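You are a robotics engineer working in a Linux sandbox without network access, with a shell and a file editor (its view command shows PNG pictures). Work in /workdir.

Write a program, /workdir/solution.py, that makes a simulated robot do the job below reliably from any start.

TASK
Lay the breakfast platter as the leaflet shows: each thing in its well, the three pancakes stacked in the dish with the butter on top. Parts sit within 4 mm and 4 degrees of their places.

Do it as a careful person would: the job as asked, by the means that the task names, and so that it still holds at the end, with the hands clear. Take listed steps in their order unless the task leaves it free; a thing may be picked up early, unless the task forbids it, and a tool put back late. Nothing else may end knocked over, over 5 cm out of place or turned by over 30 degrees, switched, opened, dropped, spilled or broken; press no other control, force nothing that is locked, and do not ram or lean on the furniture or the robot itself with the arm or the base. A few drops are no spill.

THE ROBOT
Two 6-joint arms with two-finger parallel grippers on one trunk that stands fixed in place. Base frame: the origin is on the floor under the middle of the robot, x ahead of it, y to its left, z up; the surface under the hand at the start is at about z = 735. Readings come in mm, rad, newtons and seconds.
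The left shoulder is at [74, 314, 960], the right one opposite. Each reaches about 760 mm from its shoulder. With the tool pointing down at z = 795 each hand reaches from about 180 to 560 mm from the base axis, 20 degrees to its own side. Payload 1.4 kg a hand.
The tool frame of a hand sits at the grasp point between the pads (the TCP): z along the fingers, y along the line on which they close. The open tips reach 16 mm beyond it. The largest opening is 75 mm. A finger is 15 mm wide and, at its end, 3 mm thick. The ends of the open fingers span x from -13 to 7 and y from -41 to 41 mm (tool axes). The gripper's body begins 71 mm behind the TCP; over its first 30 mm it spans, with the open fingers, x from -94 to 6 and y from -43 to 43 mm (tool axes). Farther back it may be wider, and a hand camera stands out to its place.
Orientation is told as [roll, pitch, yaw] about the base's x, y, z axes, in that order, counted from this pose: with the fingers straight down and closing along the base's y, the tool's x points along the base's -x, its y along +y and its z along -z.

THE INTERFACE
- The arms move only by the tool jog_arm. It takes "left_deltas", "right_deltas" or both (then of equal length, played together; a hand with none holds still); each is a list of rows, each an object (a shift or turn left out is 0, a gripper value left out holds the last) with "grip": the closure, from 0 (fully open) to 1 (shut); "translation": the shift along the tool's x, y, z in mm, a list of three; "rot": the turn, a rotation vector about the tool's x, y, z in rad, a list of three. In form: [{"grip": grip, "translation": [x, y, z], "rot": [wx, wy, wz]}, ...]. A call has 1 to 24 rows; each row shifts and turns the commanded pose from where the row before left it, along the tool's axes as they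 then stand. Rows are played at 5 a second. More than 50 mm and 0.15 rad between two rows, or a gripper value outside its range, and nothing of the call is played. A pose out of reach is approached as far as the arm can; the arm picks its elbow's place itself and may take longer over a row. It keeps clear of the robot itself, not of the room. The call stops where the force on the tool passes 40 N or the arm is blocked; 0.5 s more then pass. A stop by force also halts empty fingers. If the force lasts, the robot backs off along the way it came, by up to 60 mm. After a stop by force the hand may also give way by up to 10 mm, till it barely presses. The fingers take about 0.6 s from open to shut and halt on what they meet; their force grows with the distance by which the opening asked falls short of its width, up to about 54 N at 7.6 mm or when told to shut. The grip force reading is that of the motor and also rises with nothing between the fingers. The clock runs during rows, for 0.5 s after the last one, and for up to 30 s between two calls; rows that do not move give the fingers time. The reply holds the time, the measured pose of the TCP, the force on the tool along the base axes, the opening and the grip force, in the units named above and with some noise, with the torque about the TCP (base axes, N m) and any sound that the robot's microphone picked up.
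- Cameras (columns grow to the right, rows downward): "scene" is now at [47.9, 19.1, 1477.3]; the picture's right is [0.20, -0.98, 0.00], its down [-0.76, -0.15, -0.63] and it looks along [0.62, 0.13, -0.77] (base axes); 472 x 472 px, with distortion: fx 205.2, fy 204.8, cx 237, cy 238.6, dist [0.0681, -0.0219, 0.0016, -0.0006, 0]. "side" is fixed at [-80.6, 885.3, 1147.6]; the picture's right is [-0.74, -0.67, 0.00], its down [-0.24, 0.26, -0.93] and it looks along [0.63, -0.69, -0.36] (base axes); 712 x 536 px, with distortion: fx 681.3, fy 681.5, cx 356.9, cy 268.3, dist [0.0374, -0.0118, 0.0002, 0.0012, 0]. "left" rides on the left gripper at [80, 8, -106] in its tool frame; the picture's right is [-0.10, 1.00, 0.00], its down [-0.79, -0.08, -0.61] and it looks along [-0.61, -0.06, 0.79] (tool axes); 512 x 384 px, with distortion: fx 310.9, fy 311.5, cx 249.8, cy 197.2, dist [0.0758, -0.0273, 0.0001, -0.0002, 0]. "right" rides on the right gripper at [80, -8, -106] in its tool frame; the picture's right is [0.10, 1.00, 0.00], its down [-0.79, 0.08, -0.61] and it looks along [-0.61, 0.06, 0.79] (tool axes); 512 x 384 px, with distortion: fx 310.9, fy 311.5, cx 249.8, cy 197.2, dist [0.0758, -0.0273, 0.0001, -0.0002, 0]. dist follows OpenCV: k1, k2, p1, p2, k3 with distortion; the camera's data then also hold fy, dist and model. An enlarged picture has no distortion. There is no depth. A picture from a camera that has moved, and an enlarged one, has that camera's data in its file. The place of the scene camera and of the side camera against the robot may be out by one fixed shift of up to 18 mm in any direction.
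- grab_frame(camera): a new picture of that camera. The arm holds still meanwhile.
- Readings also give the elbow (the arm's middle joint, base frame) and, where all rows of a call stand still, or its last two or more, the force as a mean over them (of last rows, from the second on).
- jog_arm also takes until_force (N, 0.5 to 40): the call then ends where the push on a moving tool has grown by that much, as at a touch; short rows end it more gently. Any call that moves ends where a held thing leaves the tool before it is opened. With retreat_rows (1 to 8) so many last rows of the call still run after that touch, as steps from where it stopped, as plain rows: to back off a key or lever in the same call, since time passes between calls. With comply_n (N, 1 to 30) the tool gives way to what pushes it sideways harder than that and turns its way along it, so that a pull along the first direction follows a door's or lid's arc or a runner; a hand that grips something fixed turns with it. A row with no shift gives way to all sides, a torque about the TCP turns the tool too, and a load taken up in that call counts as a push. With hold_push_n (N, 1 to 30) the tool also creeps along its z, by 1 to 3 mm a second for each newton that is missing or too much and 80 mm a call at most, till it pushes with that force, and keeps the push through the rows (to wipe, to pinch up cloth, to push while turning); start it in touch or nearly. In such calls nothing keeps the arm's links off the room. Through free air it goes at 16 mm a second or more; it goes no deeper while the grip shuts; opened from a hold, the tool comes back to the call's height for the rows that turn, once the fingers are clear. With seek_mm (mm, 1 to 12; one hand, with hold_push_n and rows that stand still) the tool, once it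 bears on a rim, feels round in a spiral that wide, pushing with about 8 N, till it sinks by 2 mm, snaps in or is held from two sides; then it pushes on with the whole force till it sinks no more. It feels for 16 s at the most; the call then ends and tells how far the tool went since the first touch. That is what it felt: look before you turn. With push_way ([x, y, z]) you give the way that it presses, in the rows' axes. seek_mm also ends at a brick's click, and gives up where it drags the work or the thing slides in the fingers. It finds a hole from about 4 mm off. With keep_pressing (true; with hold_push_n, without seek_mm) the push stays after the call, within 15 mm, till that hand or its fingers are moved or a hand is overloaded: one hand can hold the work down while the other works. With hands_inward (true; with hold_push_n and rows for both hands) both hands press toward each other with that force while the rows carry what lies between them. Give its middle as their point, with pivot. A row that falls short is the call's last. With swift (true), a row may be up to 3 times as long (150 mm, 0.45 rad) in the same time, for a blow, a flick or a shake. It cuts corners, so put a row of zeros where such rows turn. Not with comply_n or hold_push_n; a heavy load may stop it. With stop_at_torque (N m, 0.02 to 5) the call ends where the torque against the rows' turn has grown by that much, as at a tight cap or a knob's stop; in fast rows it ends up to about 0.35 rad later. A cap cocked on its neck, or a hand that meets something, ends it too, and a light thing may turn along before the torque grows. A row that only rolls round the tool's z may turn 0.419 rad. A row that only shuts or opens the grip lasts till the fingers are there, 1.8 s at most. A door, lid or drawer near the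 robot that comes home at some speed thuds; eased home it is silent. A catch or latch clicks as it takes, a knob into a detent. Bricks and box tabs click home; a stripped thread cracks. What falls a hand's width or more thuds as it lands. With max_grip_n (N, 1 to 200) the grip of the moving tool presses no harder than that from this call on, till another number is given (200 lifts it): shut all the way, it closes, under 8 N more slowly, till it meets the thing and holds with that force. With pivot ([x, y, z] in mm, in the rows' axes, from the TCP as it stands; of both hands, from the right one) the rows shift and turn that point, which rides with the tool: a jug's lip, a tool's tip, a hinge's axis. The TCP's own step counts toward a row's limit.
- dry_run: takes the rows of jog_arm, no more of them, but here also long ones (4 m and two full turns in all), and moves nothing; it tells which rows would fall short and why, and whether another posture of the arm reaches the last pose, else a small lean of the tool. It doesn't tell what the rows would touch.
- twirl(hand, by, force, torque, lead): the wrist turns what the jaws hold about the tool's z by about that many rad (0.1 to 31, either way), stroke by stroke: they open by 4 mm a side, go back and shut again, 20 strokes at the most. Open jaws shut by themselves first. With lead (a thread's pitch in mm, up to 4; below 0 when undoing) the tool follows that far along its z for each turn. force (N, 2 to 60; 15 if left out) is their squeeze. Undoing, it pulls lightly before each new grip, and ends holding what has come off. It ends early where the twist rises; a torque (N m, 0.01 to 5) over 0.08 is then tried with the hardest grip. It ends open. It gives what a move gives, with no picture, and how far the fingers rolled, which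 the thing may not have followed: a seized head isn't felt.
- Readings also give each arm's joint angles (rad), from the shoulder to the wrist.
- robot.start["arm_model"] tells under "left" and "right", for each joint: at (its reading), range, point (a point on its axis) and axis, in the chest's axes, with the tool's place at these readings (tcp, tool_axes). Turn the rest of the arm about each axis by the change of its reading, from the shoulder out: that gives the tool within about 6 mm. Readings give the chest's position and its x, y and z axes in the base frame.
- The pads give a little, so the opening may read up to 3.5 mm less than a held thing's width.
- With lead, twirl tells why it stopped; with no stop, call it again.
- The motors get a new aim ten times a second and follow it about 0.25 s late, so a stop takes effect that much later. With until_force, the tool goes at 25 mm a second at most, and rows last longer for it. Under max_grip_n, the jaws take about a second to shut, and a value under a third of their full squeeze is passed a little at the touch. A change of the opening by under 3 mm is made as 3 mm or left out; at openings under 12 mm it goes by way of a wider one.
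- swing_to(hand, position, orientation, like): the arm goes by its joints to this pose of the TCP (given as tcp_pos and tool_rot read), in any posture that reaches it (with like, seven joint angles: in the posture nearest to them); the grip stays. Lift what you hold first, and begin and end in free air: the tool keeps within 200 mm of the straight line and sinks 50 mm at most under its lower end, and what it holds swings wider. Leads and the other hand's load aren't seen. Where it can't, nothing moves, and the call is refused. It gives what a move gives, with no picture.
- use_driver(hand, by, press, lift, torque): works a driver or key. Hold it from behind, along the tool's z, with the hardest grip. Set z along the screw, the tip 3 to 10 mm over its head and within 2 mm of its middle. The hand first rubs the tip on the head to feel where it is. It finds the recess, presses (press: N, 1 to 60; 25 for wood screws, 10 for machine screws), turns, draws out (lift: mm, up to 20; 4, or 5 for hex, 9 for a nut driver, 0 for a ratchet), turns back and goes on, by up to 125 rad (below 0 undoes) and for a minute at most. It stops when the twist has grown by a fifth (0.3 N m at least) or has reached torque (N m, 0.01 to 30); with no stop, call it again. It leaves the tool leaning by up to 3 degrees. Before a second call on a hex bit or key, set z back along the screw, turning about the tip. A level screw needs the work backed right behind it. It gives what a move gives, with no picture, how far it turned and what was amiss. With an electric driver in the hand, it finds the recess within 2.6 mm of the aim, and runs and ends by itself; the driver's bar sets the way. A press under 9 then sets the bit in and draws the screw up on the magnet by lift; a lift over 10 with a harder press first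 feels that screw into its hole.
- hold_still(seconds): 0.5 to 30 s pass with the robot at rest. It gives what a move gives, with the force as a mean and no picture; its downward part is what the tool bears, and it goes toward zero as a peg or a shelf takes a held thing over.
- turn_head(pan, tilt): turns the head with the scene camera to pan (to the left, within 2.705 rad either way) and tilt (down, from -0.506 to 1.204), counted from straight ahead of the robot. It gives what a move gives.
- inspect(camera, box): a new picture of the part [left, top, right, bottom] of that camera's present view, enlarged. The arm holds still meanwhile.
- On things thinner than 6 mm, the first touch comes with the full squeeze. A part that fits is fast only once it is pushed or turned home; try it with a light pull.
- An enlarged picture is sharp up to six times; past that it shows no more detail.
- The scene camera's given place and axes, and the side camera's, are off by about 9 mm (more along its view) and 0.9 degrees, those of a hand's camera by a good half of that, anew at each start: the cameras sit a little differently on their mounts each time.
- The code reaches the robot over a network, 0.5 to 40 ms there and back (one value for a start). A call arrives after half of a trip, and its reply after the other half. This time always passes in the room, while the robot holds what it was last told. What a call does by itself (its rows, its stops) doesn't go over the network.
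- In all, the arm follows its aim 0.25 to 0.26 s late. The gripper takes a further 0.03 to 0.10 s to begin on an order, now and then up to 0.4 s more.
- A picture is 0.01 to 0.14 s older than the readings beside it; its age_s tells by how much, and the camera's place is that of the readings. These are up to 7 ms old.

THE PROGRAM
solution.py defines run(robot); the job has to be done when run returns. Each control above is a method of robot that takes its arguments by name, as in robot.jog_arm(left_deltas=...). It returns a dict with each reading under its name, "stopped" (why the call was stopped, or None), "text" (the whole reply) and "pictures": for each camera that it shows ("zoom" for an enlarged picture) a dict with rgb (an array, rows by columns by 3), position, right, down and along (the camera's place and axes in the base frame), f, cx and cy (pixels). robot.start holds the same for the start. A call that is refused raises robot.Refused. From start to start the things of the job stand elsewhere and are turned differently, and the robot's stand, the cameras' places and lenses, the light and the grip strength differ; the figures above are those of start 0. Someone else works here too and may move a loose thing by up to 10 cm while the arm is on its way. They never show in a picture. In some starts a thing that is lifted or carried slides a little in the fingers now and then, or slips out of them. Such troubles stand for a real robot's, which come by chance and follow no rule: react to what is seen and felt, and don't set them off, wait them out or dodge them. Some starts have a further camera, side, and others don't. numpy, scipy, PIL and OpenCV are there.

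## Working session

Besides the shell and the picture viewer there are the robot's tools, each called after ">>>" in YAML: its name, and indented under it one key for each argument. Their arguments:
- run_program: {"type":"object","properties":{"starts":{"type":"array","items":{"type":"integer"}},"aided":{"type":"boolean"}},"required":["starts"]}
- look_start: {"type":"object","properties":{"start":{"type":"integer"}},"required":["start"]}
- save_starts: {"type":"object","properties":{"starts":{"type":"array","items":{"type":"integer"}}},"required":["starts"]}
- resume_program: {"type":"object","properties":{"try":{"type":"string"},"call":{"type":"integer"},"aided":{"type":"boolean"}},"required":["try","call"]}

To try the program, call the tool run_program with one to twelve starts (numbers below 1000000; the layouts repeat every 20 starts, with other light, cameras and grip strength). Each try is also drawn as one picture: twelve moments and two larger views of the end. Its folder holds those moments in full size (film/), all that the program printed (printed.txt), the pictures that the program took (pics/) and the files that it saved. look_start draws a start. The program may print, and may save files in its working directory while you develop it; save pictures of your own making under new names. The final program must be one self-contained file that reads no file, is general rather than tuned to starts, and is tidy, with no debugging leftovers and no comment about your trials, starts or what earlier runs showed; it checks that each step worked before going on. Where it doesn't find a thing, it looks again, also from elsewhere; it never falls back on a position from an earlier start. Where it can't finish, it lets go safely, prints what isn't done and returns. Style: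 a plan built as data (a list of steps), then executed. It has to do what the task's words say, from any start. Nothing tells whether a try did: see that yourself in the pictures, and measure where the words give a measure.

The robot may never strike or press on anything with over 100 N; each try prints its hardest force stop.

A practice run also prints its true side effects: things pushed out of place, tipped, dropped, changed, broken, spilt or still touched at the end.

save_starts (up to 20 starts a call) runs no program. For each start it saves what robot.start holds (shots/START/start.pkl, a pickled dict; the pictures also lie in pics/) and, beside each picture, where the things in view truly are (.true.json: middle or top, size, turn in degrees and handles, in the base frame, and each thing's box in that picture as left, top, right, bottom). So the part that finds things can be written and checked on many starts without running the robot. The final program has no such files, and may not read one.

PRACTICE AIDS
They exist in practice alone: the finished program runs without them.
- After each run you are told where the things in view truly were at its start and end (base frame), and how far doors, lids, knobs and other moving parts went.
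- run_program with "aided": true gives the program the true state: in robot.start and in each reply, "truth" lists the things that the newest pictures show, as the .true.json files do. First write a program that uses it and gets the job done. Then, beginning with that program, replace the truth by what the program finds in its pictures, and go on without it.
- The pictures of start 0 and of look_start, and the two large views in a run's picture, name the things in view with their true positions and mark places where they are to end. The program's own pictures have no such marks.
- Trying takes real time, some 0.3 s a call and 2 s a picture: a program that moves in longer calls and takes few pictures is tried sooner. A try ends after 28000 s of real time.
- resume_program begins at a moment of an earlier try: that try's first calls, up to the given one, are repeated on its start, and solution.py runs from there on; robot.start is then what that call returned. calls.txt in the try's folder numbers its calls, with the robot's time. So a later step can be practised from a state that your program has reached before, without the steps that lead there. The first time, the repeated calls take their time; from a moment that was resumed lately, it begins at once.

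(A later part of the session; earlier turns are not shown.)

```bash
cd /workdir && cat dev/src/h_hand.py dev/src/f_kinematics.py dev/src/c_parts.py
```

```text
# ---------------------------------------------------------------- the hand's shape and its grasps

FULL_OPENING = 75.
# Sections through a finger, in tool axes: z, front edge x, back edge x, thickness.
FINGER = np.array([(16, 7, -6, 3), (6, 7.5, -14, 4.5), (-5, 8, -23, 6), (-15, 8.5, -32, 8), (-25, 9, -42, 12),
                   (-33, 9.5, -54, 15.5), (-41, 10, -68, 19), (-47, 10.5, -93, 22), (-62, 11, -94, 23)])
FINGER_POINTS = np.array([(x, y, z) for z, front, back, thick in FINGER
                          for x in np.linspace(back, front, int((front - back) / (7 + thick / 2)) + 2)
                          for y in ((0, thick) if z > 10 or x in (back, front) else (thick,))])
BODY_POINTS = np.array([(x, y, -66) for x in np.linspace(-96, 8, 6) for y in np.linspace(-43, 43, 5)]
                       + [(x, y, z) for x in (-100, 6) for y in (-43, -14, 14, 43) for z in (-82, -102)]
                       + [(x, 0, -111) for x in (20, 40, 60)]
                       + [(x, y, z) for x, z in ((71, -113), (88, -99), (103, -117)) for y in (-20, 0, 20)], float)
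MOTOR_RADIUS = 42.


def finger_points(T, opening):
    """Points on the fingers, for any array of tool poses and openings."""
    half = np.asarray(opening)[..., None, None] / 2 * T[..., None, :3, 1]
    return np.concatenate([apply(T, FINGER_POINTS) + half, apply(T, FINGER_POINTS * (1, -1, 1)) - half], -2)


def motor_centres(hand, q, T):
    """The middles of the three wrist motors, for any array of joint angles and their tool poses."""
    azimuth, pitch = -SIDES[hand] * q[..., 0], q[..., 1:4].sum(-1, keepdims=True) - np.pi / 2
    radial = np.stack([np.cos(azimuth), np.sin(azimuth), 0 * azimuth], -1)
    wrist = T[..., :3, 3] - T[..., :3, :3] @ WRIST_TO_TCP
    return np.stack([wrist, wrist + 72 * (radial * np.sin(pitch) + UP * np.cos(pitch)),
                     wrist - 74 * (radial * np.cos(pitch) - UP * np.sin(pitch))], -2)


def hand_triangles(opening):
    """What hides things from the hand's own camera, slightly enlarged."""
    def skin(sections):
        rings = np.array([[(x0, y0, z), (x1, y0, z), (x1, y1, z), (x0, y1, z)] for z, x0, x1, y0, y1 in sections])
        a, b = rings[:-1], rings[1:]
        a2, b2 = np.roll(a, 1, 1), np.roll(b, 1, 1)
        return np.stack([a, a2, b, a2, b2, b], 2).reshape(-1, 3, 3)
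    finger = skin([(z + 2, back - 1, front + 1, opening / 2 - 1 - z / 40, opening / 2 + thick + 2)
                   for z, front, back, thick in FINGER[[0, 3, 7, 8]]])
    faces = np.vstack([finger, finger * (1, -1, 1), skin([(z, -94, 10, -66, 66) for z in (-59, -100)])])
    return np.vstack([faces, faces[:, ::-1]])


@dataclass
class Spot:
    """Where the pads meet a thing that stands as it is meant to; heights count from its bottom."""
    width: float
    height: float
    tips: float = 0.            # the least height of the fingertips
    x: float = 0.
    y: float = 0.
    yaw: float = 0.             # degrees
    lean: float = 0.            # degrees
    depth: float = 8.           # how far the tips reach past the spot
    cost: float = 0.
    pitches: range = range(-140, 141, 7)    # degrees about the line on which the fingers close


class Grasps:
    """The tool's poses in a thing's frame: [variant that the thing's symmetry makes equal, type of grasp]."""

    def __init__(self, kind, force, symmetry, spots, frame=np.eye(3)):
        bottom = (SHAPES[kind].vertices @ frame)[:, 2].min()
        poses, rows = [], []
        for spot in spots:
            for pitch in spot.pitches:
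                R = rot_x(spot.lean * DEG) @ rot_z(spot.yaw * DEG) @ rot_y(pitch * DEG) @ DOWN
                drop = max(-R[2] @ (x, 0, spot.depth) for x in FINGER[0, 1:3])
                at = np.array([spot.x, spot.y, bottom + max(spot.height, spot.tips + drop)])
                poses.append(pose(frame) @ pose(R, at - (FINGER[0, 0] - spot.depth) * R[:, 2]))
                rows.append((spot.width, spot.cost))
        self.poses = np.array([pose(rot_z(a)) for a in around(symmetry)])[:, None] @ np.array(poses)
        self.force, (self.width, self.cost) = force, np.array(rows).T


STEEP = range(-48, 49, 4)
HANDLE_SPOTS = [Spot(19.2, tips + 3.5, tips, x, yaw=yaw, cost=cost + shallow, pitches=STEEP) for yaw in (0, 180)
                for x, cost in ((3.5, .5), (-10, .1), (-25, 0), (-45, .5), (-67, 1)) for tips, shallow in ((4.5, 0), (7, 1))]
GRASPS = {kind: Grasps(kind, *rest) for kind, rest in {      # force, symmetry, spots
    'dish': (200, 36, [Spot(3.6, 20, 12.5, y=63.6, yaw=yaw, lean=-6, pitches=STEEP[::2]) for yaw in (0, 180)]),
    'pancake': (3, 36, [Spot(56, 13, 4), Spot(56, 17, 8, cost=.7)]),
    'butter': (3, 4, [Spot(22.2, 8, 3, pitches=STEEP), Spot(22.2, 12, 7, cost=1, pitches=STEEP)]),
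    'egg cup': (30, 36, [Spot(42, 35, depth=11)]),
    'egg': (10, 36, [Spot(42.6, 24), Spot(42.6, 24, depth=4, cost=1.5)]
            + [Spot(54, 27, lean=lean, cost=2, pitches=range(1)) for lean in (-90, 90)]),
    'cruet': (30, 36, [Spot(41.6, 32), Spot(41.6, 42, cost=.5)]),
    'pot': (30, 36, [Spot(46, 20, 9), Spot(46, 30, cost=.5)]),
    'lid': (30, 36, [Spot(14.6, 22, 14)]),
    'cup': (30, 1, [Spot(58, 38, yaw=side + yaw, cost=abs(yaw) / 60) for side in (0, 180) for yaw in range(-30, 31, 10)]),
    'napkin': (12, 1, [Spot(32, 16, 8.5, x, yaw=yaw, cost=abs(x) / 45, pitches=STEEP) for yaw in (0, 180) for x in (0, -28, 28)],
               rot_y(-np.pi / 2)),
    'fork': (30, 1, HANDLE_SPOTS),
    'spoon': (30, 1, HANDLE_SPOTS),
}.items()}

# ---------------------------------------------------------------- the arms' geometry and its errors

SIDES = {'left': 1., 'right': -1.}
JOINT_RANGE = np.array([[-2.583, -1.536, .035, -1.536, .035, -2.059], [3.019, 2.059, 3.054, 1.536, 3.107, 2.059]])
WRIST_TO_TCP = np.array([44, 0, 166.3])
UPPER_ARM, FOREARM = 264., np.hypot(245, 60)


def shoulder(hand):
    return np.array([60., 300 * SIDES[hand], 960])


def chain(hand, q):
    """The tool's pose, a point on each joint's axis, and each axis."""
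    s = SIDES[hand]
    points, axes, R = [shoulder(hand)], [-s * UP], rot_z(-s * q[0])
    for offset, axis, joint in (((20, 0, 0), (0, 1, 0), rot_y(q[1])),
                                ((0, 0, 264), (0, 1, 0), rot_y(q[2] - np.pi / 2)),
                                ((245, 0, 60), (0, 1, 0), rot_y(q[3])),
                                ((74, 0, 0), (0, 0, s), rot_z(s * (q[4] - np.pi / 2))),
                                ((0, 0, 0), (-s, 0, 0), rot_x(-s * q[5]))):
        points.append(points[-1] + R @ offset)
        axes.append(R @ axis)
        R = R @ joint
    R = R @ rot_y(np.pi / 2)
    return pose(R, points[-1] + R @ WRIST_TO_TCP), np.array(points), np.array(axes)


def forward(hand, q):
    return chain(hand, q)[0]


def joints_for(hand, T):
    """Joint angles for any array of tool poses, and the reach that is left in mm."""
    s, R = SIDES[hand], T[..., :3, :3]
    w = T[..., :3, 3] - R @ WRIST_TO_TCP - shoulder(hand)
    azimuth = np.arctan2(w[..., 1], w[..., 0])
    c, n = np.cos(azimuth)[..., None], np.sin(azimuth)[..., None]
    radial, lateral = c * R[..., 0, :] + n * R[..., 1, :], c * R[..., 1, :] - n * R[..., 0, :]
    pitch = np.pi / 2 + wrap(np.arctan2(-R[..., 2, 2], radial[..., 2]) - np.pi / 2)
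    u, v = np.hypot(w[..., 0], w[..., 1]) - 20 - 74 * np.cos(pitch), w[..., 2] + 74 * np.sin(pitch)
    d = np.hypot(u, v)
    lift = np.arctan2(u, v) - np.arccos(np.clip((UPPER_ARM ** 2 + d ** 2 - FOREARM ** 2) / (2 * UPPER_ARM * d), -1, 1))
    elbow = np.arccos(np.clip((d ** 2 - UPPER_ARM ** 2 - FOREARM ** 2) / (2 * UPPER_ARM * FOREARM), -1, 1)) + np.arctan2(60, 245)
    q = np.stack([-s * azimuth, lift, elbow, pitch - lift - elbow + np.pi / 2,
                  s * np.arcsin(np.clip(lateral[..., 2], -1, 1)) + np.pi / 2,
                  -s * np.arctan2(lateral[..., 0], lateral[..., 1])], -1)
    return q, UPPER_ARM + FOREARM - d


def gravity_torque(hand, q):
    T, P, axes = chain(hand, q)
    centres = np.array([(P[1] + P[2]) / 2, (P[2] + P[3]) / 2, (P[3] + P[4]) / 2,
                        P[4] + T[:3, :3] @ (0, 0, 15), P[4] + T[:3, :3] @ (10, 0, 70)])
    weights = 9.81e-3 * np.array([1.4, 1., .45, .4, .6])
    moments = np.array([weights[max(j - 1, 0):] @ (centres[max(j - 1, 0):] - P[j]) for j in range(6)])
    return (np.cross(moments, -UP) * axes).sum(1)


class ArmModel:
    """Where a hand and its camera truly are, given the motors' readings; learnt from pictures of the platter.

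    The parameters are, six each: the base's pose, the camera's mounting, and for each joint
    its zero, its give under load and its play.
    """
    UNITS = np.array([[1, 1, 1, DEG, DEG, DEG]] * 2 + [[DEG] * 6] * 3)
    EXPECTED = UNITS * [[0, 0, 0, 0, -.7, 0], [0] * 6, [0] * 6, [0, .055, .03, .5, .55, .05], [-.19, -.075, -.03, -.04, -.09, -.085]]
    SPREAD = UNITS * [[25, 25, 25, .4, .5, 1.5], [3.5, 3, 6, .45, .45, .45], [.6, .7, .7, 2, 2, 2], [.01, .03, .06, .35, .35, .3], [.05] * 6]

    def __init__(self, hand, mount):
        self.hand, self.told_mount, self.values, self.sightings = hand, mount, self.EXPECTED.copy(), []

    def base(self, values=None):
        return twisted(np.eye(4), (self.values if values is None else values)[0], shoulder(self.hand))

    def mount(self, values=None):
        x = (self.values if values is None else values)[1]
        return self.told_mount @ pose(turn(x[3:]), x[:3])

    def bend(self, q, drive, values=None):
        zero, give, play = (self.values if values is None else values)[2:]
        return zero + give * gravity_torque(self.hand, q) + play * np.tanh(drive / .004)

    def tool(self, q, drive, values=None):
        """The tool's true pose at joint readings q, with the motors aiming `drive` beyond them."""
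        return self.base(values) @ forward(self.hand, q + self.bend(q, drive, values))

    def readings_for(self, T, drive=0.):
        """The joint readings at which the tool truly has the pose T."""
        true = q = joints_for(self.hand, inverse(self.base()) @ T)[0]
        for _ in range(2):
            q = true - self.bend(q, drive)
        return q

    def learn(self, q, drive, camera, information):
        """Take in one measured pose of the camera, with its information about a twist at the camera."""
        covariance = np.linalg.inv(information) + np.diag([.35] * 3 + [.07 * DEG] * 3) ** 2
        self.sightings.append((q, drive, camera, np.linalg.cholesky(np.linalg.inv(covariance)).T))

        def misses(z):
            values = self.EXPECTED + self.SPREAD * z.reshape(5, 6)
            return np.array([weight @ twist_between(seen, self.tool(q, drive, values) @ self.mount(values), seen[:3, 3])
                             for q, drive, seen, weight in self.sightings])
        z = ((self.values - self.EXPECTED) / self.SPREAD).ravel()
        now = misses(z)
        J, trust = np.stack([(misses(z + 1e-3 * e) - now) / 1e-3 for e in np.eye(30)], -1), np.ones(len(now))
        for _ in range(4):
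            A = (J * trust[:, None, None]).reshape(-1, 30)
            z = z - np.linalg.solve(A.T @ A + np.eye(30), A.T @ (now * trust[:, None]).ravel() + z)
            now = misses(z)
            trust = 1 / np.sqrt(1 + (now ** 2).sum(1) / 60)
        self.values = self.EXPECTED + self.SPREAD * z.reshape(5, 6)
        self.misses = now


PROFILES = {
    'dish': [(0, 0, 'blue'), (54, 0, 'blue'), (54, 4.2, 'blue'), (64, 7.8, 'blue'), (66.1, 26, 'blue'), (64.8, 27, 'blue'), (62.5, 26, 'blue'), (60.6, 9.9, 'blue'), (0, 9.9, '')],
    'pancake': [(0, 0, 'crust'), (25.1, 0, 'crumb'), (27.6, 2.8, 'crumb'), (28.2, 7, 'crumb'), (28, 17, 'crumb'), (26.9, 21.5, 'crumb'), (25.6, 24, 'crust'), (0, 24, '')],
    'egg cup': [(0, 0, 'white'), (20, 0, 'white'), (20, 4.4, 'white'), (10.6, 10, 'white'), (10, 15.6, 'white'), (17.1, 25, 'white'), (21.1, 36.8, 'white'), (20, 38, 'white'), (17.8, 38, 'white'), (14, 26.5, 'white'), (0, 22, '')],
    'egg': [(21 * np.sin(a) * (1 + .21 * np.cos(a) - .03 * np.cos(a) ** 3), 27.1 * (1 - np.cos(a)), 'shell') for a in np.linspace(0, np.pi, 19)],
    'cup': [(0, 0, 'blue'), (23.8, 0, 'blue'), (24, 4, 'blue'), (27.8, 9.9, 'blue'), (29.5, 57.8, 'blue'), (28.4, 58.8, 'blue'), (26.9, 57.8, 'blue'), (25, 9, 'blue'), (0, 9, '')],
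    'cruet': [(0, 0, 'amber'), (20, 0, 'amber'), (20.9, 1, 'amber'), (20.8, 43.7, 'amber'), (17.9, 53, 'amber'), (13.7, 57.7, 'amber'), (8.7, 62.1, 'amber'), (8.8, 75.8, 'amber'), (9.9, 78, 'amber'), (7.1, 78, 'cork'), (8.6, 90, 'cork'), (0, 90, '')],
    'pot': [(0, 0, 'white'), (22, 0, 'white'), (23, 1.4, 'white'), (22.9, 39.9, 'white'), (19.4, 39.7, 'white'), (19.5, 29.8, 'jam'), (0, 29.8, '')],
    'lid': [(0, 0, 'white'), (17.7, 0, 'white'), (18, 6, 'white'), (24, 6, 'white'), (24.1, 8.8, 'white'), (5.4, 13.5, 'red'), (6.9, 19.6, 'red'), (7.4, 24.3, 'red'), (4.2, 27, 'red'), (0, 27, '')],
    'napkin': [(0, 0, 'red'), (15.3, 0, 'red'), (15.3, 55.4, 'band'), (16.3, 55.7, 'band'), (16.3, 74.3, 'band'), (15.3, 74.6, 'red'), (15.3, 130, 'red'), (0, 130, '')],
    'ring': [(0, 0, 'green'), (15, 0, 'green'), (18, 14, 'green'), (15.5, 14, 'green'), (13, 3, 'green'), (0, 3, '')],
}
CREASES = {'dish': (4, 6, 7), 'pancake': (1, 6), 'egg cup': (8, 9), 'cup': (4, 6), 'pot': (3, 4, 5), 'napkin': (3, 4), 'cruet': (9,), 'ring': (3,)}
EXTRA = {'cup': [tube([(29, 48.7), (38, 48.8), (44.1, 46.1), (45.9, 39.1), (45, 29.2), (41.7, 23.9), (35.9, 22), (28, 19.9)], 2.9, 'blue')]}
def make(name, profile=None):
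    return Shape(lathe(profile or PROFILES[name]), *EXTRA.get(name, ()), creases=CREASES.get(name, ()))
SHAPES = {name: make(name) for name in PROFILES}
SHAPES['bare cup'] = Shape(lathe(PROFILES['cup']), creases=CREASES['cup'])
SHAPES['butter'] = Shape(bar(-11.1, 11.1, 22.2, 0, 15.2, 'butter', 1.5))
HANDLE = bar(-75.5, 8, 19.2, 0, 15.8, 'handle', 3.3), bar(8, 32, 4.9, 6.4, 9.4, 'steel')
SHAPES['fork'] = Shape(*HANDLE, bar(32, 44.2, 19, 6.4, 9.4, 'steel'), *[bar(44.2, 76, 2, 6.4, 9.4, 'steel', y=y) for y in (-8.2, -2.7, 2.7, 8.2)])
SHAPES['spoon'] = Shape(*HANDLE, ellipsoid((53.1, 0, 9), (23.1, 14.1, 4.8), 'steel'))

# Lightness, pinkness and yellowness against those of the platter's wood, and how much each varies.
COLOURS = {
    'wood': ((-.05, 0, -.01), (.3, .035, .08)), 'green': ((.19, -.16, -.35), (.35, .035, .05)),
    'amber': ((-.45, .01, .26), (.3, .08, .2)), 'band': ((.2, .01, -.35), (.25, .04, .05)),
    'blue': ((-.25, -.04, -.7), (.6, .06, .12)), 'butter': ((.28, -.15, -.09), (.3, .045, .1)),
    'cork': ((.14, -.045, -.1), (.3, .035, .07)), 'crumb': ((.1, -.08, -.13), (.28, .05, .1)),
    'crust': ((-.09, .07, .155), (.2, .05, .09)), 'handle': ((-.47, .09, -.22), (.25, .04, .07)),
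    'jam': ((-.85, .6, -.11), (.35, .22, .13)), 'red': ((-.32, .41, -.13), (.28, .14, .13)),
    'shell': ((0, .015, .015), (.28, .03, .08)), 'steel': ((.2, .02, -.455), (.45, .035, .07)),
    'white': ((.28, .02, -.45), (.3, .035, .06)),
}


def tilts(*rings):
    """Rotations that lean the z axis; each ring is (degrees, number of directions)."""
    return [turn(deg * DEG * np.array([np.cos(a), np.sin(a), 0])) for deg, n in rings for a in around(n)]


def spun(rotations, n, period=2 * np.pi):
    return [rot_z(a) @ R for a in np.arange(n) * period / n for R in rotations]


STANDING, TOPPLED = tilts((0, 1), (20, 6)), tilts((45, 8), (70, 12), (95, 14), (120, 10), (155, 6), (180, 1))
FLAT = [np.eye(3)]
ROLLED = [rot_x(a) for a in around(4)[1:]]
# Turns about a thing's own axes that change its outline little, and the faces that it can rest on.
LOOKALIKES = {'egg': tilts((40, 6), (80, 8), (130, 6), (180, 1)), 'butter': tilts((18, 6))}
BOXES = ('butter', 'fork', 'spoon')
# For each kind: the colour that it is sought by, its likely attitudes, and the less likely ones.
LOOKS = {
    'dish': ('blue', STANDING, tilts((180, 1), (40, 8))),
    'cup': ('blue', spun(FLAT, 18), spun([R @ rot_z(a) for R in (rot_x(.35), rot_x(np.pi / 2)) for a in around(6)], 10)),
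    'napkin': ('red', spun([rot_y(np.pi / 2)], 24, np.pi), spun([rot_y(1.35)], 36) + FLAT),
    'pot': ('jam', STANDING, TOPPLED),
    'lid': ('red', STANDING, TOPPLED),
    'egg cup': ('white', STANDING, TOPPLED),
    'pancake': ('crust', STANDING, tilts((45, 8), (90, 12))),
    'butter': ('butter', spun(FLAT, 6, np.pi / 2), [T @ R for T in tilts((25, 6)) for R in spun(FLAT, 4, np.pi / 2)] + spun([rot_x(np.pi / 2)], 8, np.pi)),
    'spoon': ('handle', spun(FLAT, 48), spun(ROLLED[:1], 48)),
    'fork': ('handle', spun(FLAT, 48), spun(ROLLED[:1], 48)),
    'cruet': ('amber', STANDING + tilts((90, 24)), tilts((45, 10), (75, 18))),
    'egg': ('shell', tilts((0, 1), (45, 5), (95, 8)), tilts((135, 5), (180, 1))),
}
```

```bash
cd /workdir && cat dev/src/g_world.py
```

```text
# ---------------------------------------------------------------- the table and what lies on it

CELL = 2.
GRID_CENTRE, GRID_HALF = np.array([480., 0.]), np.array([420., 860.])
GRID = np.dstack(np.meshgrid(*(c + np.arange(-h, h + 1, CELL) for c, h in zip(GRID_CENTRE, GRID_HALF)), indexing='ij'))
RING_ON_BOARD = (117, -80, 7)
SHAPES['slab'] = Shape(bar(-100, 155, 880, 0, 60, ''))     # the plate on which the arms stand
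SLAB_CENTRE = np.array([0., 0., 835.])


def cells(points):
    """Flat indices into a height map."""
    ij = np.clip(((points[..., :2] - GRID[0, 0]) / CELL + .5).astype(np.int32), 0, np.array(GRID.shape[:2], np.int32) - 1)
    return ij[..., 0] * GRID.shape[1] + ij[..., 1]


def disc(radius):
    n = int(round(radius / CELL))
    return (np.hypot(*np.mgrid[-n:n + 1, -n:n + 1]) <= n + .3).astype(np.uint8)


def grid_in(T):
    return (GRID - T[:2, 3]) @ rot_z(heading(T))[:2, :2]


def beyond_rectangle(points, half, corner):
    """How far points lie outside a rectangle with round corners; negative inside."""
    over = np.abs(points) - half + corner
    return np.linalg.norm(np.maximum(over, 0), axis=-1) + np.minimum(over.max(-1), 0) - corner


def raise_to(heights, points):
    np.maximum.at(heights.reshape(-1), cells(points), points[:, 2])


def likeness(tone, colour):
    """How well tones, taken against the wood's, agree with a colour: 0 to 1."""
    mean, spread = np.array(COLOURS[colour], np.float32)
    return 1 / (1 + (((tone - mean) / spread) ** 2).sum(-1) / 6) ** 3


def wood_tone(view, platter):
    uv = view.project(apply(platter, np.insert(np.mgrid[-100:101:8., -165:166:8.].reshape(2, -1).T, 2, 0, axis=1)))
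    tone = sample(view.tone, uv)
    return np.median(tone[view.contains(uv) & wooden(tone)], 0)


@dataclass(eq=False)
class Thing:
    kind: str
    pose: np.ndarray = None     # None while it is lost
    seat: np.ndarray = None     # its place in the platter's frame
    views: list = field(default_factory=list)       # pictures of it where it now lies
    last_seen: np.ndarray = None
    failures: list = field(default_factory=list)    # hands and tool poses with which a grasp went wrong

    @property
    def shape(self):
        return SHAPES[self.kind]

    def triangles(self):
        return apply(self.pose, self.shape.vertices)[self.shape.faces]

    def points(self):
        return apply(self.pose, np.vstack([self.shape.points, self.shape.vertices]))


class World:
    """Everything seen so far, in a frame in which the platter is level."""

    def __init__(self, platter):
        self.platter, self.boards, self.fixtures, self.things = platter, [], [], []
        self.slab = Thing('slab', pose(p=SLAB_CENTRE))
        self.wood = {}                                                  # the wood's tone in each camera
        self.leaflet = np.zeros(GRID.shape[:2], np.float32)             # heights
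        self.clutter = np.zeros(GRID.shape[:2], bool)                   # where something unknown may stand
        self.level()

    def level(self):
        """Rebuild the height map of the table, the boards and the platter."""
        ground = np.full(GRID.shape[:2], TABLE, np.float32)
        for board in self.boards:
            ground[beyond_rectangle(grid_in(board), BOARD_HALF, 15) < 0] = BOARD_TOP
        local = grid_in(self.platter)
        ground[beyond_rectangle(local, PLATTER_HALF, 20) < 0] = PLATTER_TOP
        for x, y, r in ROUND_WELLS.values():
            ground[np.linalg.norm(local - (x, y), axis=-1) < r] = PLATTER_TOP - WELL_DEPTH
        for x, y, a, b in SLOTS.values():
            ground[(np.abs(local - (x, y)) < (a, b)).all(-1)] = PLATTER_TOP - WELL_DEPTH
        for fixture in self.fixtures:
            raise_to(ground, fixture.points())
        self.ground, self.sunken = ground, (beyond_rectangle(local, PLATTER_HALF, 20) < -3).reshape(-1)
        front = np.mean([board[0, 3] - BOARD_HALF[0] for board in self.boards] or [self.platter[0, 3] - 170])
        self.on_table = (GRID[..., 0] > max(front, 190)).reshape(-1)

    def others(self, thing=None):
        return [other for other in self.things if other is not thing and other.pose is not None]

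    def heights(self, without=None):
        heights = self.ground.copy()
        for other in self.others(without):
            raise_to(heights, other.points())
        return cv2.morphologyEx(heights, cv2.MORPH_CLOSE, np.ones((2, 2), np.uint8))

    def hiding(self, view, centre, radius, without=None):
        """The triangles of whatever may stand between a camera and a ball."""
        eye = view.pose[:3, 3]
        way = unit(centre - eye)
        near = [other for other in self.others(without)
                if np.linalg.norm(np.cross(other.pose[:3, 3] - eye, way)) < radius + other.shape.radius]
        return view.blockers + [other.triangles() for other in near + [self.slab]]

    def tones(self, view, uv=None):
        return (view.tone if uv is None else sample(view.tone, uv)) - self.wood[view.camera]

    def find_boards(self, view):
        tone, covered, _ = plan_view(view, self.tones(view), BOARD_TOP, GRID_CENTRE, GRID_HALF, CELL)
        evidence = (likeness(tone, 'green') - likeness(tone, 'wood')) * covered
        self.boards = []
        for side in (1, -1):
            best, n = (0,), 105
            for yaw in np.arange(-12, 12.1, 1.) * DEG:
                local = np.mgrid[-n:n + 1, -n:n + 1].transpose(1, 2, 0) * CELL @ rot_z(yaw)[:2, :2]
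                beyond = (np.abs(local) - BOARD_HALF).max(-1)
                template = (np.clip(-beyond, -1, 1) * (beyond < 16)).astype(np.float32)
                score = cv2.filter2D(evidence, -1, template) * (side * grid_in(self.platter)[..., 1] > 200)
                if score.max() > best[0]:
                    best = (score.max(), pose(rot_z(yaw), (*GRID.reshape(-1, 2)[score.argmax()], BOARD_TOP)))
            if best[0] > 4000:
                self.boards.append(best[1])
                if side > 0:
                    self.fixtures = [Thing('ring', best[1] @ pose(p=RING_ON_BOARD))]
        self.level()

    def find_leaflet(self, view):
        """The leaflet leans back from its lower edge, which is where paper begins behind the platter."""
        tone, covered, points = plan_view(view, self.tones(view), TABLE, self.platter[:2, 3] + (290, 0), (170, 340), CELL)
        paper = ((tone[..., 1] > -.08) & (tone[..., 2] < -.26) & covered).astype(np.uint8)
        paper = cv2.morphologyEx(paper, cv2.MORPH_OPEN, np.ones((2, 9), np.uint8))
        front = points[paper.argmax(0), np.arange(paper.shape[1]), :2][paper.any(0)]
        best = (60, None)
        for yaw in np.arange(-30, 30.1, .5) * DEG:
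            local = front @ rot_z(yaw)[:2, :2]
            agree = np.abs(local[:, :1] - local[:, 0]) < 2.5
            row = agree[agree.sum(1).argmax()] if len(front) else agree
            if row.sum() > best[0]:
                best = (row.sum(), pose(rot_z(yaw), (*front[row].mean(0), TABLE)))
        edge = best[1] if best[1] is not None else self.platter @ pose(p=(170, 0, 0))
        local = grid_in(edge)
        within = (local[..., 0] > -2) & (np.abs(local[..., 1]) < 240)
        self.leaflet = np.where(within, TABLE + np.minimum(8 + 1.5 * local[..., 0], 270), 0).astype(np.float32)
        self.leaflet_edge = edge

    def find_clutter(self, view):
        """Mark sharp outlines that belong to nothing known."""
        tone, covered, _ = plan_view(view, self.tones(view), TABLE, GRID_CENTRE, GRID_HALF, CELL)
        steep = np.linalg.norm(np.stack(np.gradient(tone, axis=(0, 1)), -1) * CONTRAST[:, None], axis=-2)
        odd = ((steep * (.6, 1)).max(-1) > .07) | (likeness(tone, 'wood') < .03) | ~covered
        known = (self.ground > TABLE).astype(np.uint8)
        for thing in self.others():
            known.reshape(-1)[cells(view.on_plane(view.project(thing.points()), TABLE))] = 1
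        odd &= (cv2.dilate(known, disc(18)) == 0) & (GRID[..., 0] > 260) & (np.abs(grid_in(self.platter)[..., 1]) > 340)
        odd &= cv2.erode(self.on_table.reshape(odd.shape).astype(np.uint8), disc(20)) > 0
        self.clutter = cv2.morphologyEx(odd.astype(np.uint8), cv2.MORPH_CLOSE, disc(16)) > 0

    # -- measuring things

    def resting(self, thing):
        """A prior that makes a thing touch what is under it, and lie flat where that is flat."""
        heights = self.heights(thing)
        floor, bumps = cv2.erode(heights, disc(4)).reshape(-1), cv2.dilate(heights, disc(2)).reshape(-1)

        def prior(T):
            points = apply(T, thing.shape.points[:1500])
            under = cells(points)
            gap = np.clip(0, (points[:, 2] - bumps[under]).min(), (points[:, 2] - floor[under]).min())
            firm = 1 / (1.2 + (points[:, 2] - floor[under]).min() - (points[:, 2] - bumps[under]).min())
            up = T[2, :3]
            faces = np.vstack([np.eye(3), -np.eye(3)]) if thing.kind in BOXES else np.array([UP, -UP, unit(up * (1, 1, 0))])
            lean = np.cross(T[:3, :3] @ faces[(faces @ up).argmax()], UP)
            flat = bumps[under].max() - floor[under].min() < 1 and np.linalg.norm(lean) < .35
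            stiff = 0 if thing.kind == 'egg' else 1 / DEG if flat else .2 / DEG if thing.kind in RIVALS else .04 / DEG
            return np.diag([0, 0, firm, stiff, stiff, 0]), np.r_[0, 0, -gap * firm, stiff * lean]
        return prior

    def seated(self, thing):
        """A prior that gives a thing the height and the attitude that it has in its place."""
        seat = self.platter @ thing.seat
        stiff = 0 if thing.kind == 'egg' else 5 / DEG

        def prior(T):
            lean = np.cross(T[:3, :3] @ seat[2, :3], UP)
            return np.diag([0, 0, 2, stiff, stiff, 0]), np.r_[0, 0, 2 * (seat - T)[2, 3], stiff * lean]
        return prior

    def mark_wells(self, view):
        """Keep the wells' rims from being taken for the outlines of things."""
        view.taken = np.zeros(view.rgb.shape[:2], np.uint8)
        for x, y, r in ROUND_WELLS.values():
            a = around(60)
            rim = apply(self.platter, np.c_[x + r * np.cos(a), y + r * np.sin(a), 0 * a])
            uv = view.project(rim)
            if view.contains(uv, -200).all():
                width = int(2 + 1.2 / view.mm_per_pixel(rim).mean())
                cv2.polylines(view.taken, [np.round(uv).astype(np.int32)], True, 1, width)

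    def fit(self, thing, T, views, reaches, prior, shape=None):
        """Fit a thing's outline; the result also has `grade`, 0 to 1, for outline and colours together."""
        shape = shape or thing.shape
        hiding = {view: self.hiding(view, T[:3, 3], shape.radius, thing) for view in views}

        def edges_of(T, view):
            points, along, share = outline(shape, T, view, hiding[view])
            shown = (points[:, 2] > PLATTER_TOP) | ~self.sunken[cells(points)]
            return points[shown], along[shown], share, None
        fit = fit_edges(T, views, edges_of, reaches, prior)
        points, colours = apply(fit.pose, shape.points[:400]), shape.colours[shape.point_face[:400]]
        grades = []
        for view, match in zip(views, fit.match):
            seen = view.sees(points, hiding[view] + [apply(fit.pose, shape.vertices)[shape.faces]])
            tone = self.tones(view, view.project(points))
            likes = [likeness(tone[seen & (colours == c)], c) for c in set(colours)]
            weights = [min(len(like), 4 if c == 'steel' else 12) for c, like in zip(set(colours), likes)]
            colour = sum(w * like.mean() for w, like in zip(weights, likes) if w) / max(sum(weights), 1)
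            grades.append(match * min(1., colour / (.45 if view.camera == 'scene' else .22)))
        fit.grade = float(np.dot(grades, fit.sight) / max(sum(fit.sight), .3))
        fit.merit = fit.grade + .5 * fit.closeness
        return fit

    def unexplained(self, view, without=None):
        """The pixels that show the table's working area, less the things known there."""
        small = np.dstack(np.meshgrid(*(np.arange(0, n, 4.) for n in view.size)))
        spots = view.on_plane(small, PLATTER_TOP + 5)
        local = np.abs(apply(inverse(self.platter), spots) - (60, 0, 0))
        inside = (local[..., 0] < 270) & (local[..., 1] < 600) & (self.leaflet.reshape(-1)[cells(spots)] < TABLE + 60)
        inside[inside] = view.sees(spots[inside], view.blockers + [self.slab.triangles()])
        mask = cv2.resize(inside.astype(np.uint8), tuple(view.size), interpolation=cv2.INTER_NEAREST)
        for other in self.others(without):
            uv = view.project(apply(other.pose, other.shape.vertices))
            if view.contains(uv).any():
                cv2.fillConvexPoly(mask, cv2.convexHull(uv.astype(np.int32)), 0)
        return mask

    def candidates(self, thing, view, near=None, count=7):
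        """Spots on the table where the picture suggests this thing."""
        tone, colour = self.tones(view), LOOKS[thing.kind][0]
        like = likeness(tone, colour)
        if colour != 'shell':
            like /= like + likeness(tone, 'wood') + likeness(tone, 'green') + .1
        like *= self.unexplained(view, thing)
        z = BOARD_TOP + min(thing.shape.height / 2, 20)
        score, covered, points = plan_view(view, like, z, GRID_CENTRE, GRID_HALF, 2 * CELL)
        blur = {'dish': 28, 'lid': 4, 'butter': 6, 'fork': 8, 'spoon': 8}.get(thing.kind, 11)
        score = cv2.GaussianBlur(score * covered, (0, 0), blur / (2 * CELL))
        if near is not None:
            score *= np.linalg.norm(points[..., :2] - near[:2], axis=-1) < 160
        if thing.kind == 'egg':
            score[score < .3] = 0
            score[score > 0] *= roundness(view, points[score > 0], 23)
        peaks = np.flatnonzero((score == cv2.dilate(score, disc(8))) & (score > .2 * score.max()) & (score > .02))
        return points.reshape(-1, 3)[peaks[np.argsort(-score.reshape(-1)[peaks])[:count]]]

    def guesses(self, thing, view, spot, attitudes, count=3):
        """The poses near a spot at which the thing's colours and outline roughly agree with the picture."""
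        shape, eye = thing.shape, view.pose[:3, 3]
        floor = cv2.erode(self.heights(thing), disc(6)).reshape(-1)
        frame = aligning(UP, unit(spot - eye))
        play, distance = int(6 + shape.radius / 4) * 2, np.linalg.norm(spot - eye)
        n = int(shape.radius * 1.6 + play)
        patch = spot + np.insert(np.mgrid[-n:n + 1, -n:n + 1].transpose(1, 2, 0), 2, 0, axis=-1) @ frame.T
        tone = self.tones(view, view.project(patch))
        slope_a, slope_b = np.gradient(tone * CONTRAST, axis=(0, 1))
        energy = (slope_a ** 2 + slope_b ** 2).sum(-1)
        doubled = np.dstack([(slope_a ** 2 - slope_b ** 2).sum(-1), 2 * (slope_a * slope_b).sum(-1)]) / (energy + .002)[..., None]
        doubled = cv2.GaussianBlur(doubled, (0, 0), 1.5).reshape(-1, 2)
        names = sorted(set(shape.colours))
        likes = np.array([cv2.GaussianBlur(likeness(tone, c), (0, 0), 1).ravel() for c in names])
        steps = np.mgrid[-play:play + 1:2, -play:play + 1:2].reshape(2, -1).T
        own, colours = shape.points[:260], shape.colours[shape.point_face[:260]]

        def to_patch(points):
            d = (points - eye) @ frame
            return d[:, :2] / d[:, 2:] * distance

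        def indices(points):
            ij = np.clip(np.round(to_patch(points)).astype(int) + n + steps[:, None], 0, 2 * n)
            return ij[..., 0] * (2 * n + 1) + ij[..., 1]

        def settle(T, through):
            """T slid along a camera ray until it rests."""
            for _ in range(2):
                points = apply(T, own)
                T = shifted(T, -through / through[2] * (points[:, 2] - floor[cells(points)]).min())
            return T

        found = []
        for R in attitudes:
            key = own[(colours == LOOKS[thing.kind][0]) & (shape.normals[shape.point_face[:260]] @ R.T @ frame[:, 2] < 0)]
            T = settle(pose(R, spot - R @ (key.mean(0) if len(key) else np.zeros(3))), frame[:, 2])
            seen = view.sees(apply(T, own), [apply(T, shape.vertices)[shape.faces]])
            points, along, _ = outline(shape, T, view, count=70)
            if seen.sum() < 10 or len(points) < 10:
                continue
            angle = 2 * np.arctan2(*(to_patch(points + along) - to_patch(points)).T[::-1])
            edge = -(doubled[indices(points)] * np.c_[np.cos(angle), np.sin(angle)]).sum(-1).mean(1)
            score = 2 * edge + likes[np.searchsorted(names, colours[seen]), indices(apply(T, own[seen]))].mean(1)
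            step = frame[:, :2] @ steps[score.argmax()] * np.linalg.norm(T[:3, 3] - eye) / distance
            found.append((score.max(), settle(shifted(T, step), frame[:, 2])))
        return [T for _, T in sorted(found, key=lambda pair: -pair[0])[:count]]

    def search(self, thing, view, near=None):
        """The best fit of a lost thing anywhere in a picture, or near a point; None if there is none."""
        best, prior, reaches = None, self.resting(thing), (4, 3, 2, 1.5, 1)
        self.mark_wells(view)
        spots = self.candidates(thing, view, near)
        for attitudes, handicap in zip(LOOKS[thing.kind][1:], (0, .2)):
            for spot in spots:
                for T in self.guesses(thing, view, spot, attitudes):
                    fit = self.fit(thing, T, [view], reaches, prior)
                    if thing.kind in RIVALS and fit.grade > .4:
                        if self.fit(thing, fit.pose, [view], reaches[2:], prior, SHAPES[RIVALS[thing.kind]]).grade > fit.grade:
                            continue
                    fit.merit -= handicap
                    if best is None or fit.merit > best.merit:
                        best = fit
                if best and best.grade > SURE:
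                    break
            if best and best.grade > LIKELY:
                break
        return best

    def refine(self, thing, T, views, prior):
        """The best fit to several pictures among the poses that look much like T."""
        if thing.kind == 'cup':
            T = self.fit(thing, T, views, (3, 2, 1.5), prior, SHAPES['bare cup']).pose
            T = max((T @ pose(rot_z(a)) for a in around(60)), key=lambda T: self.handle_evidence(thing, T, views))
        starts = [T @ pose(R) for R in FLAT + LOOKALIKES.get(thing.kind, [])]
        fits = sorted((self.fit(thing, T, views, (5, 3, 2), prior) for T in starts), key=lambda fit: -fit.merit)
        best = max((self.fit(thing, fit.pose, views, (2, 1.5, 1, 1), prior) for fit in fits[:3]), key=lambda fit: fit.merit)
        best.pose = usual_way_up(thing.kind, best.pose)
        if thing.seat is not None and np.linalg.norm((self.platter @ thing.seat - best.pose)[:3, 3]) < 9:
            seated = self.fit(thing, best.pose, views, (3, 2, 1.5, 1, 1), self.seated(thing))
            log('  free', best); log('  seat', seated)
            best = seated if seated.merit > best.merit - .06 else best
        return best

    def handle_evidence(self, cup, T, views):
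        """Each bit of the handle's outline counts for this pose if the pictures show it, and against if not."""
        total = 0.
        for view in views:
            hiding = self.hiding(view, T[:3, 3], cup.shape.radius, cup)
            points, along, _ = outline(cup.shape, T, view, hiding, 260)
            handle = np.linalg.norm(apply(inverse(T), points)[:, :2], axis=1) > 31
            if handle.sum() > 1:
                _, offset, clear = find_edges(view, points[handle], along[handle], 1.5)
                blue = likeness(self.tones(view, view.project(points[handle])), 'blue')
                total += (clear * np.exp(-offset ** 2 / 3) * (.7 + .3 * (blue > .02)) - .35).sum()
        return total

    def move_platter(self, T):
        """Take over a new level pose of the platter; what stands on it goes along."""
        T = pose(rot_z(heading(T)), (*T[:2, 3], PLATTER_TOP))
        for thing in self.others():
            if self.on_platter(thing.pose):
                thing.pose, thing.views = T @ inverse(self.platter) @ thing.pose, []
        self.platter = T
        self.level()

    def on_platter(self, T, margin=0.):
        return beyond_rectangle(apply(inverse(self.platter), T[:3, 3])[:2], PLATTER_HALF, 20) < margin


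RIVALS = {'fork': 'spoon', 'spoon': 'fork'}
SURE, LIKELY = .88, .75


def usual_way_up(kind, T):
    """Of the poses that look the same, the one that is most like the thing's pose on the platter."""
    if kind == 'napkin':
        turns = [flip @ rot_z(a) for flip in (np.eye(3), rot_x(np.pi)) for a in around(360)]
        return T @ pose(max(turns, key=lambda R: (T[0, :3] @ R[:, 2]) - T[2, :3] @ R[:, 0]))
    return T @ pose(rot_x(np.pi)) if kind in ('pancake', 'butter') and T[2, 2] < 0 else T


def roundness(view, centres, radius):
    """How much of the outline of a ball at each of these centres shows in the picture."""
    scale = 1 / np.median(view.mm_per_pixel(centres)) if len(centres) else 1
    slope_v, slope_u = np.gradient(view.tone * CONTRAST, axis=(0, 1))
    energy = (slope_u ** 2 + slope_v ** 2).sum(-1)
    doubled = np.dstack([(slope_u ** 2 - slope_v ** 2).sum(-1), 2 * (slope_u * slope_v).sum(-1)]) / (energy + .0008 / scale ** 2)[..., None]
    doubled = cv2.GaussianBlur(doubled, (0, 0), 2 * scale)
    way = unit(centres - view.pose[:3, 3])
    first = unit(np.cross(way, (0, 1, 0)))
    a = around(24)[:, None]
    uv = view.project(centres[:, None] + radius * (np.cos(a) * first[:, None] + np.sin(a) * np.cross(way, first)[:, None]))
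    out = unit(uv - uv.mean(1, keepdims=True))
    weights = np.stack([out[..., 0] ** 2 - out[..., 1] ** 2, 2 * out[..., 0] * out[..., 1]], -1)
    parts = [(sample(doubled, uv[i:i + 30000]) * weights[i:i + 30000]).sum(-1).mean(1) for i in range(0, len(uv), 30000)]
    return np.maximum(np.concatenate(parts + [[]]), 0)
```

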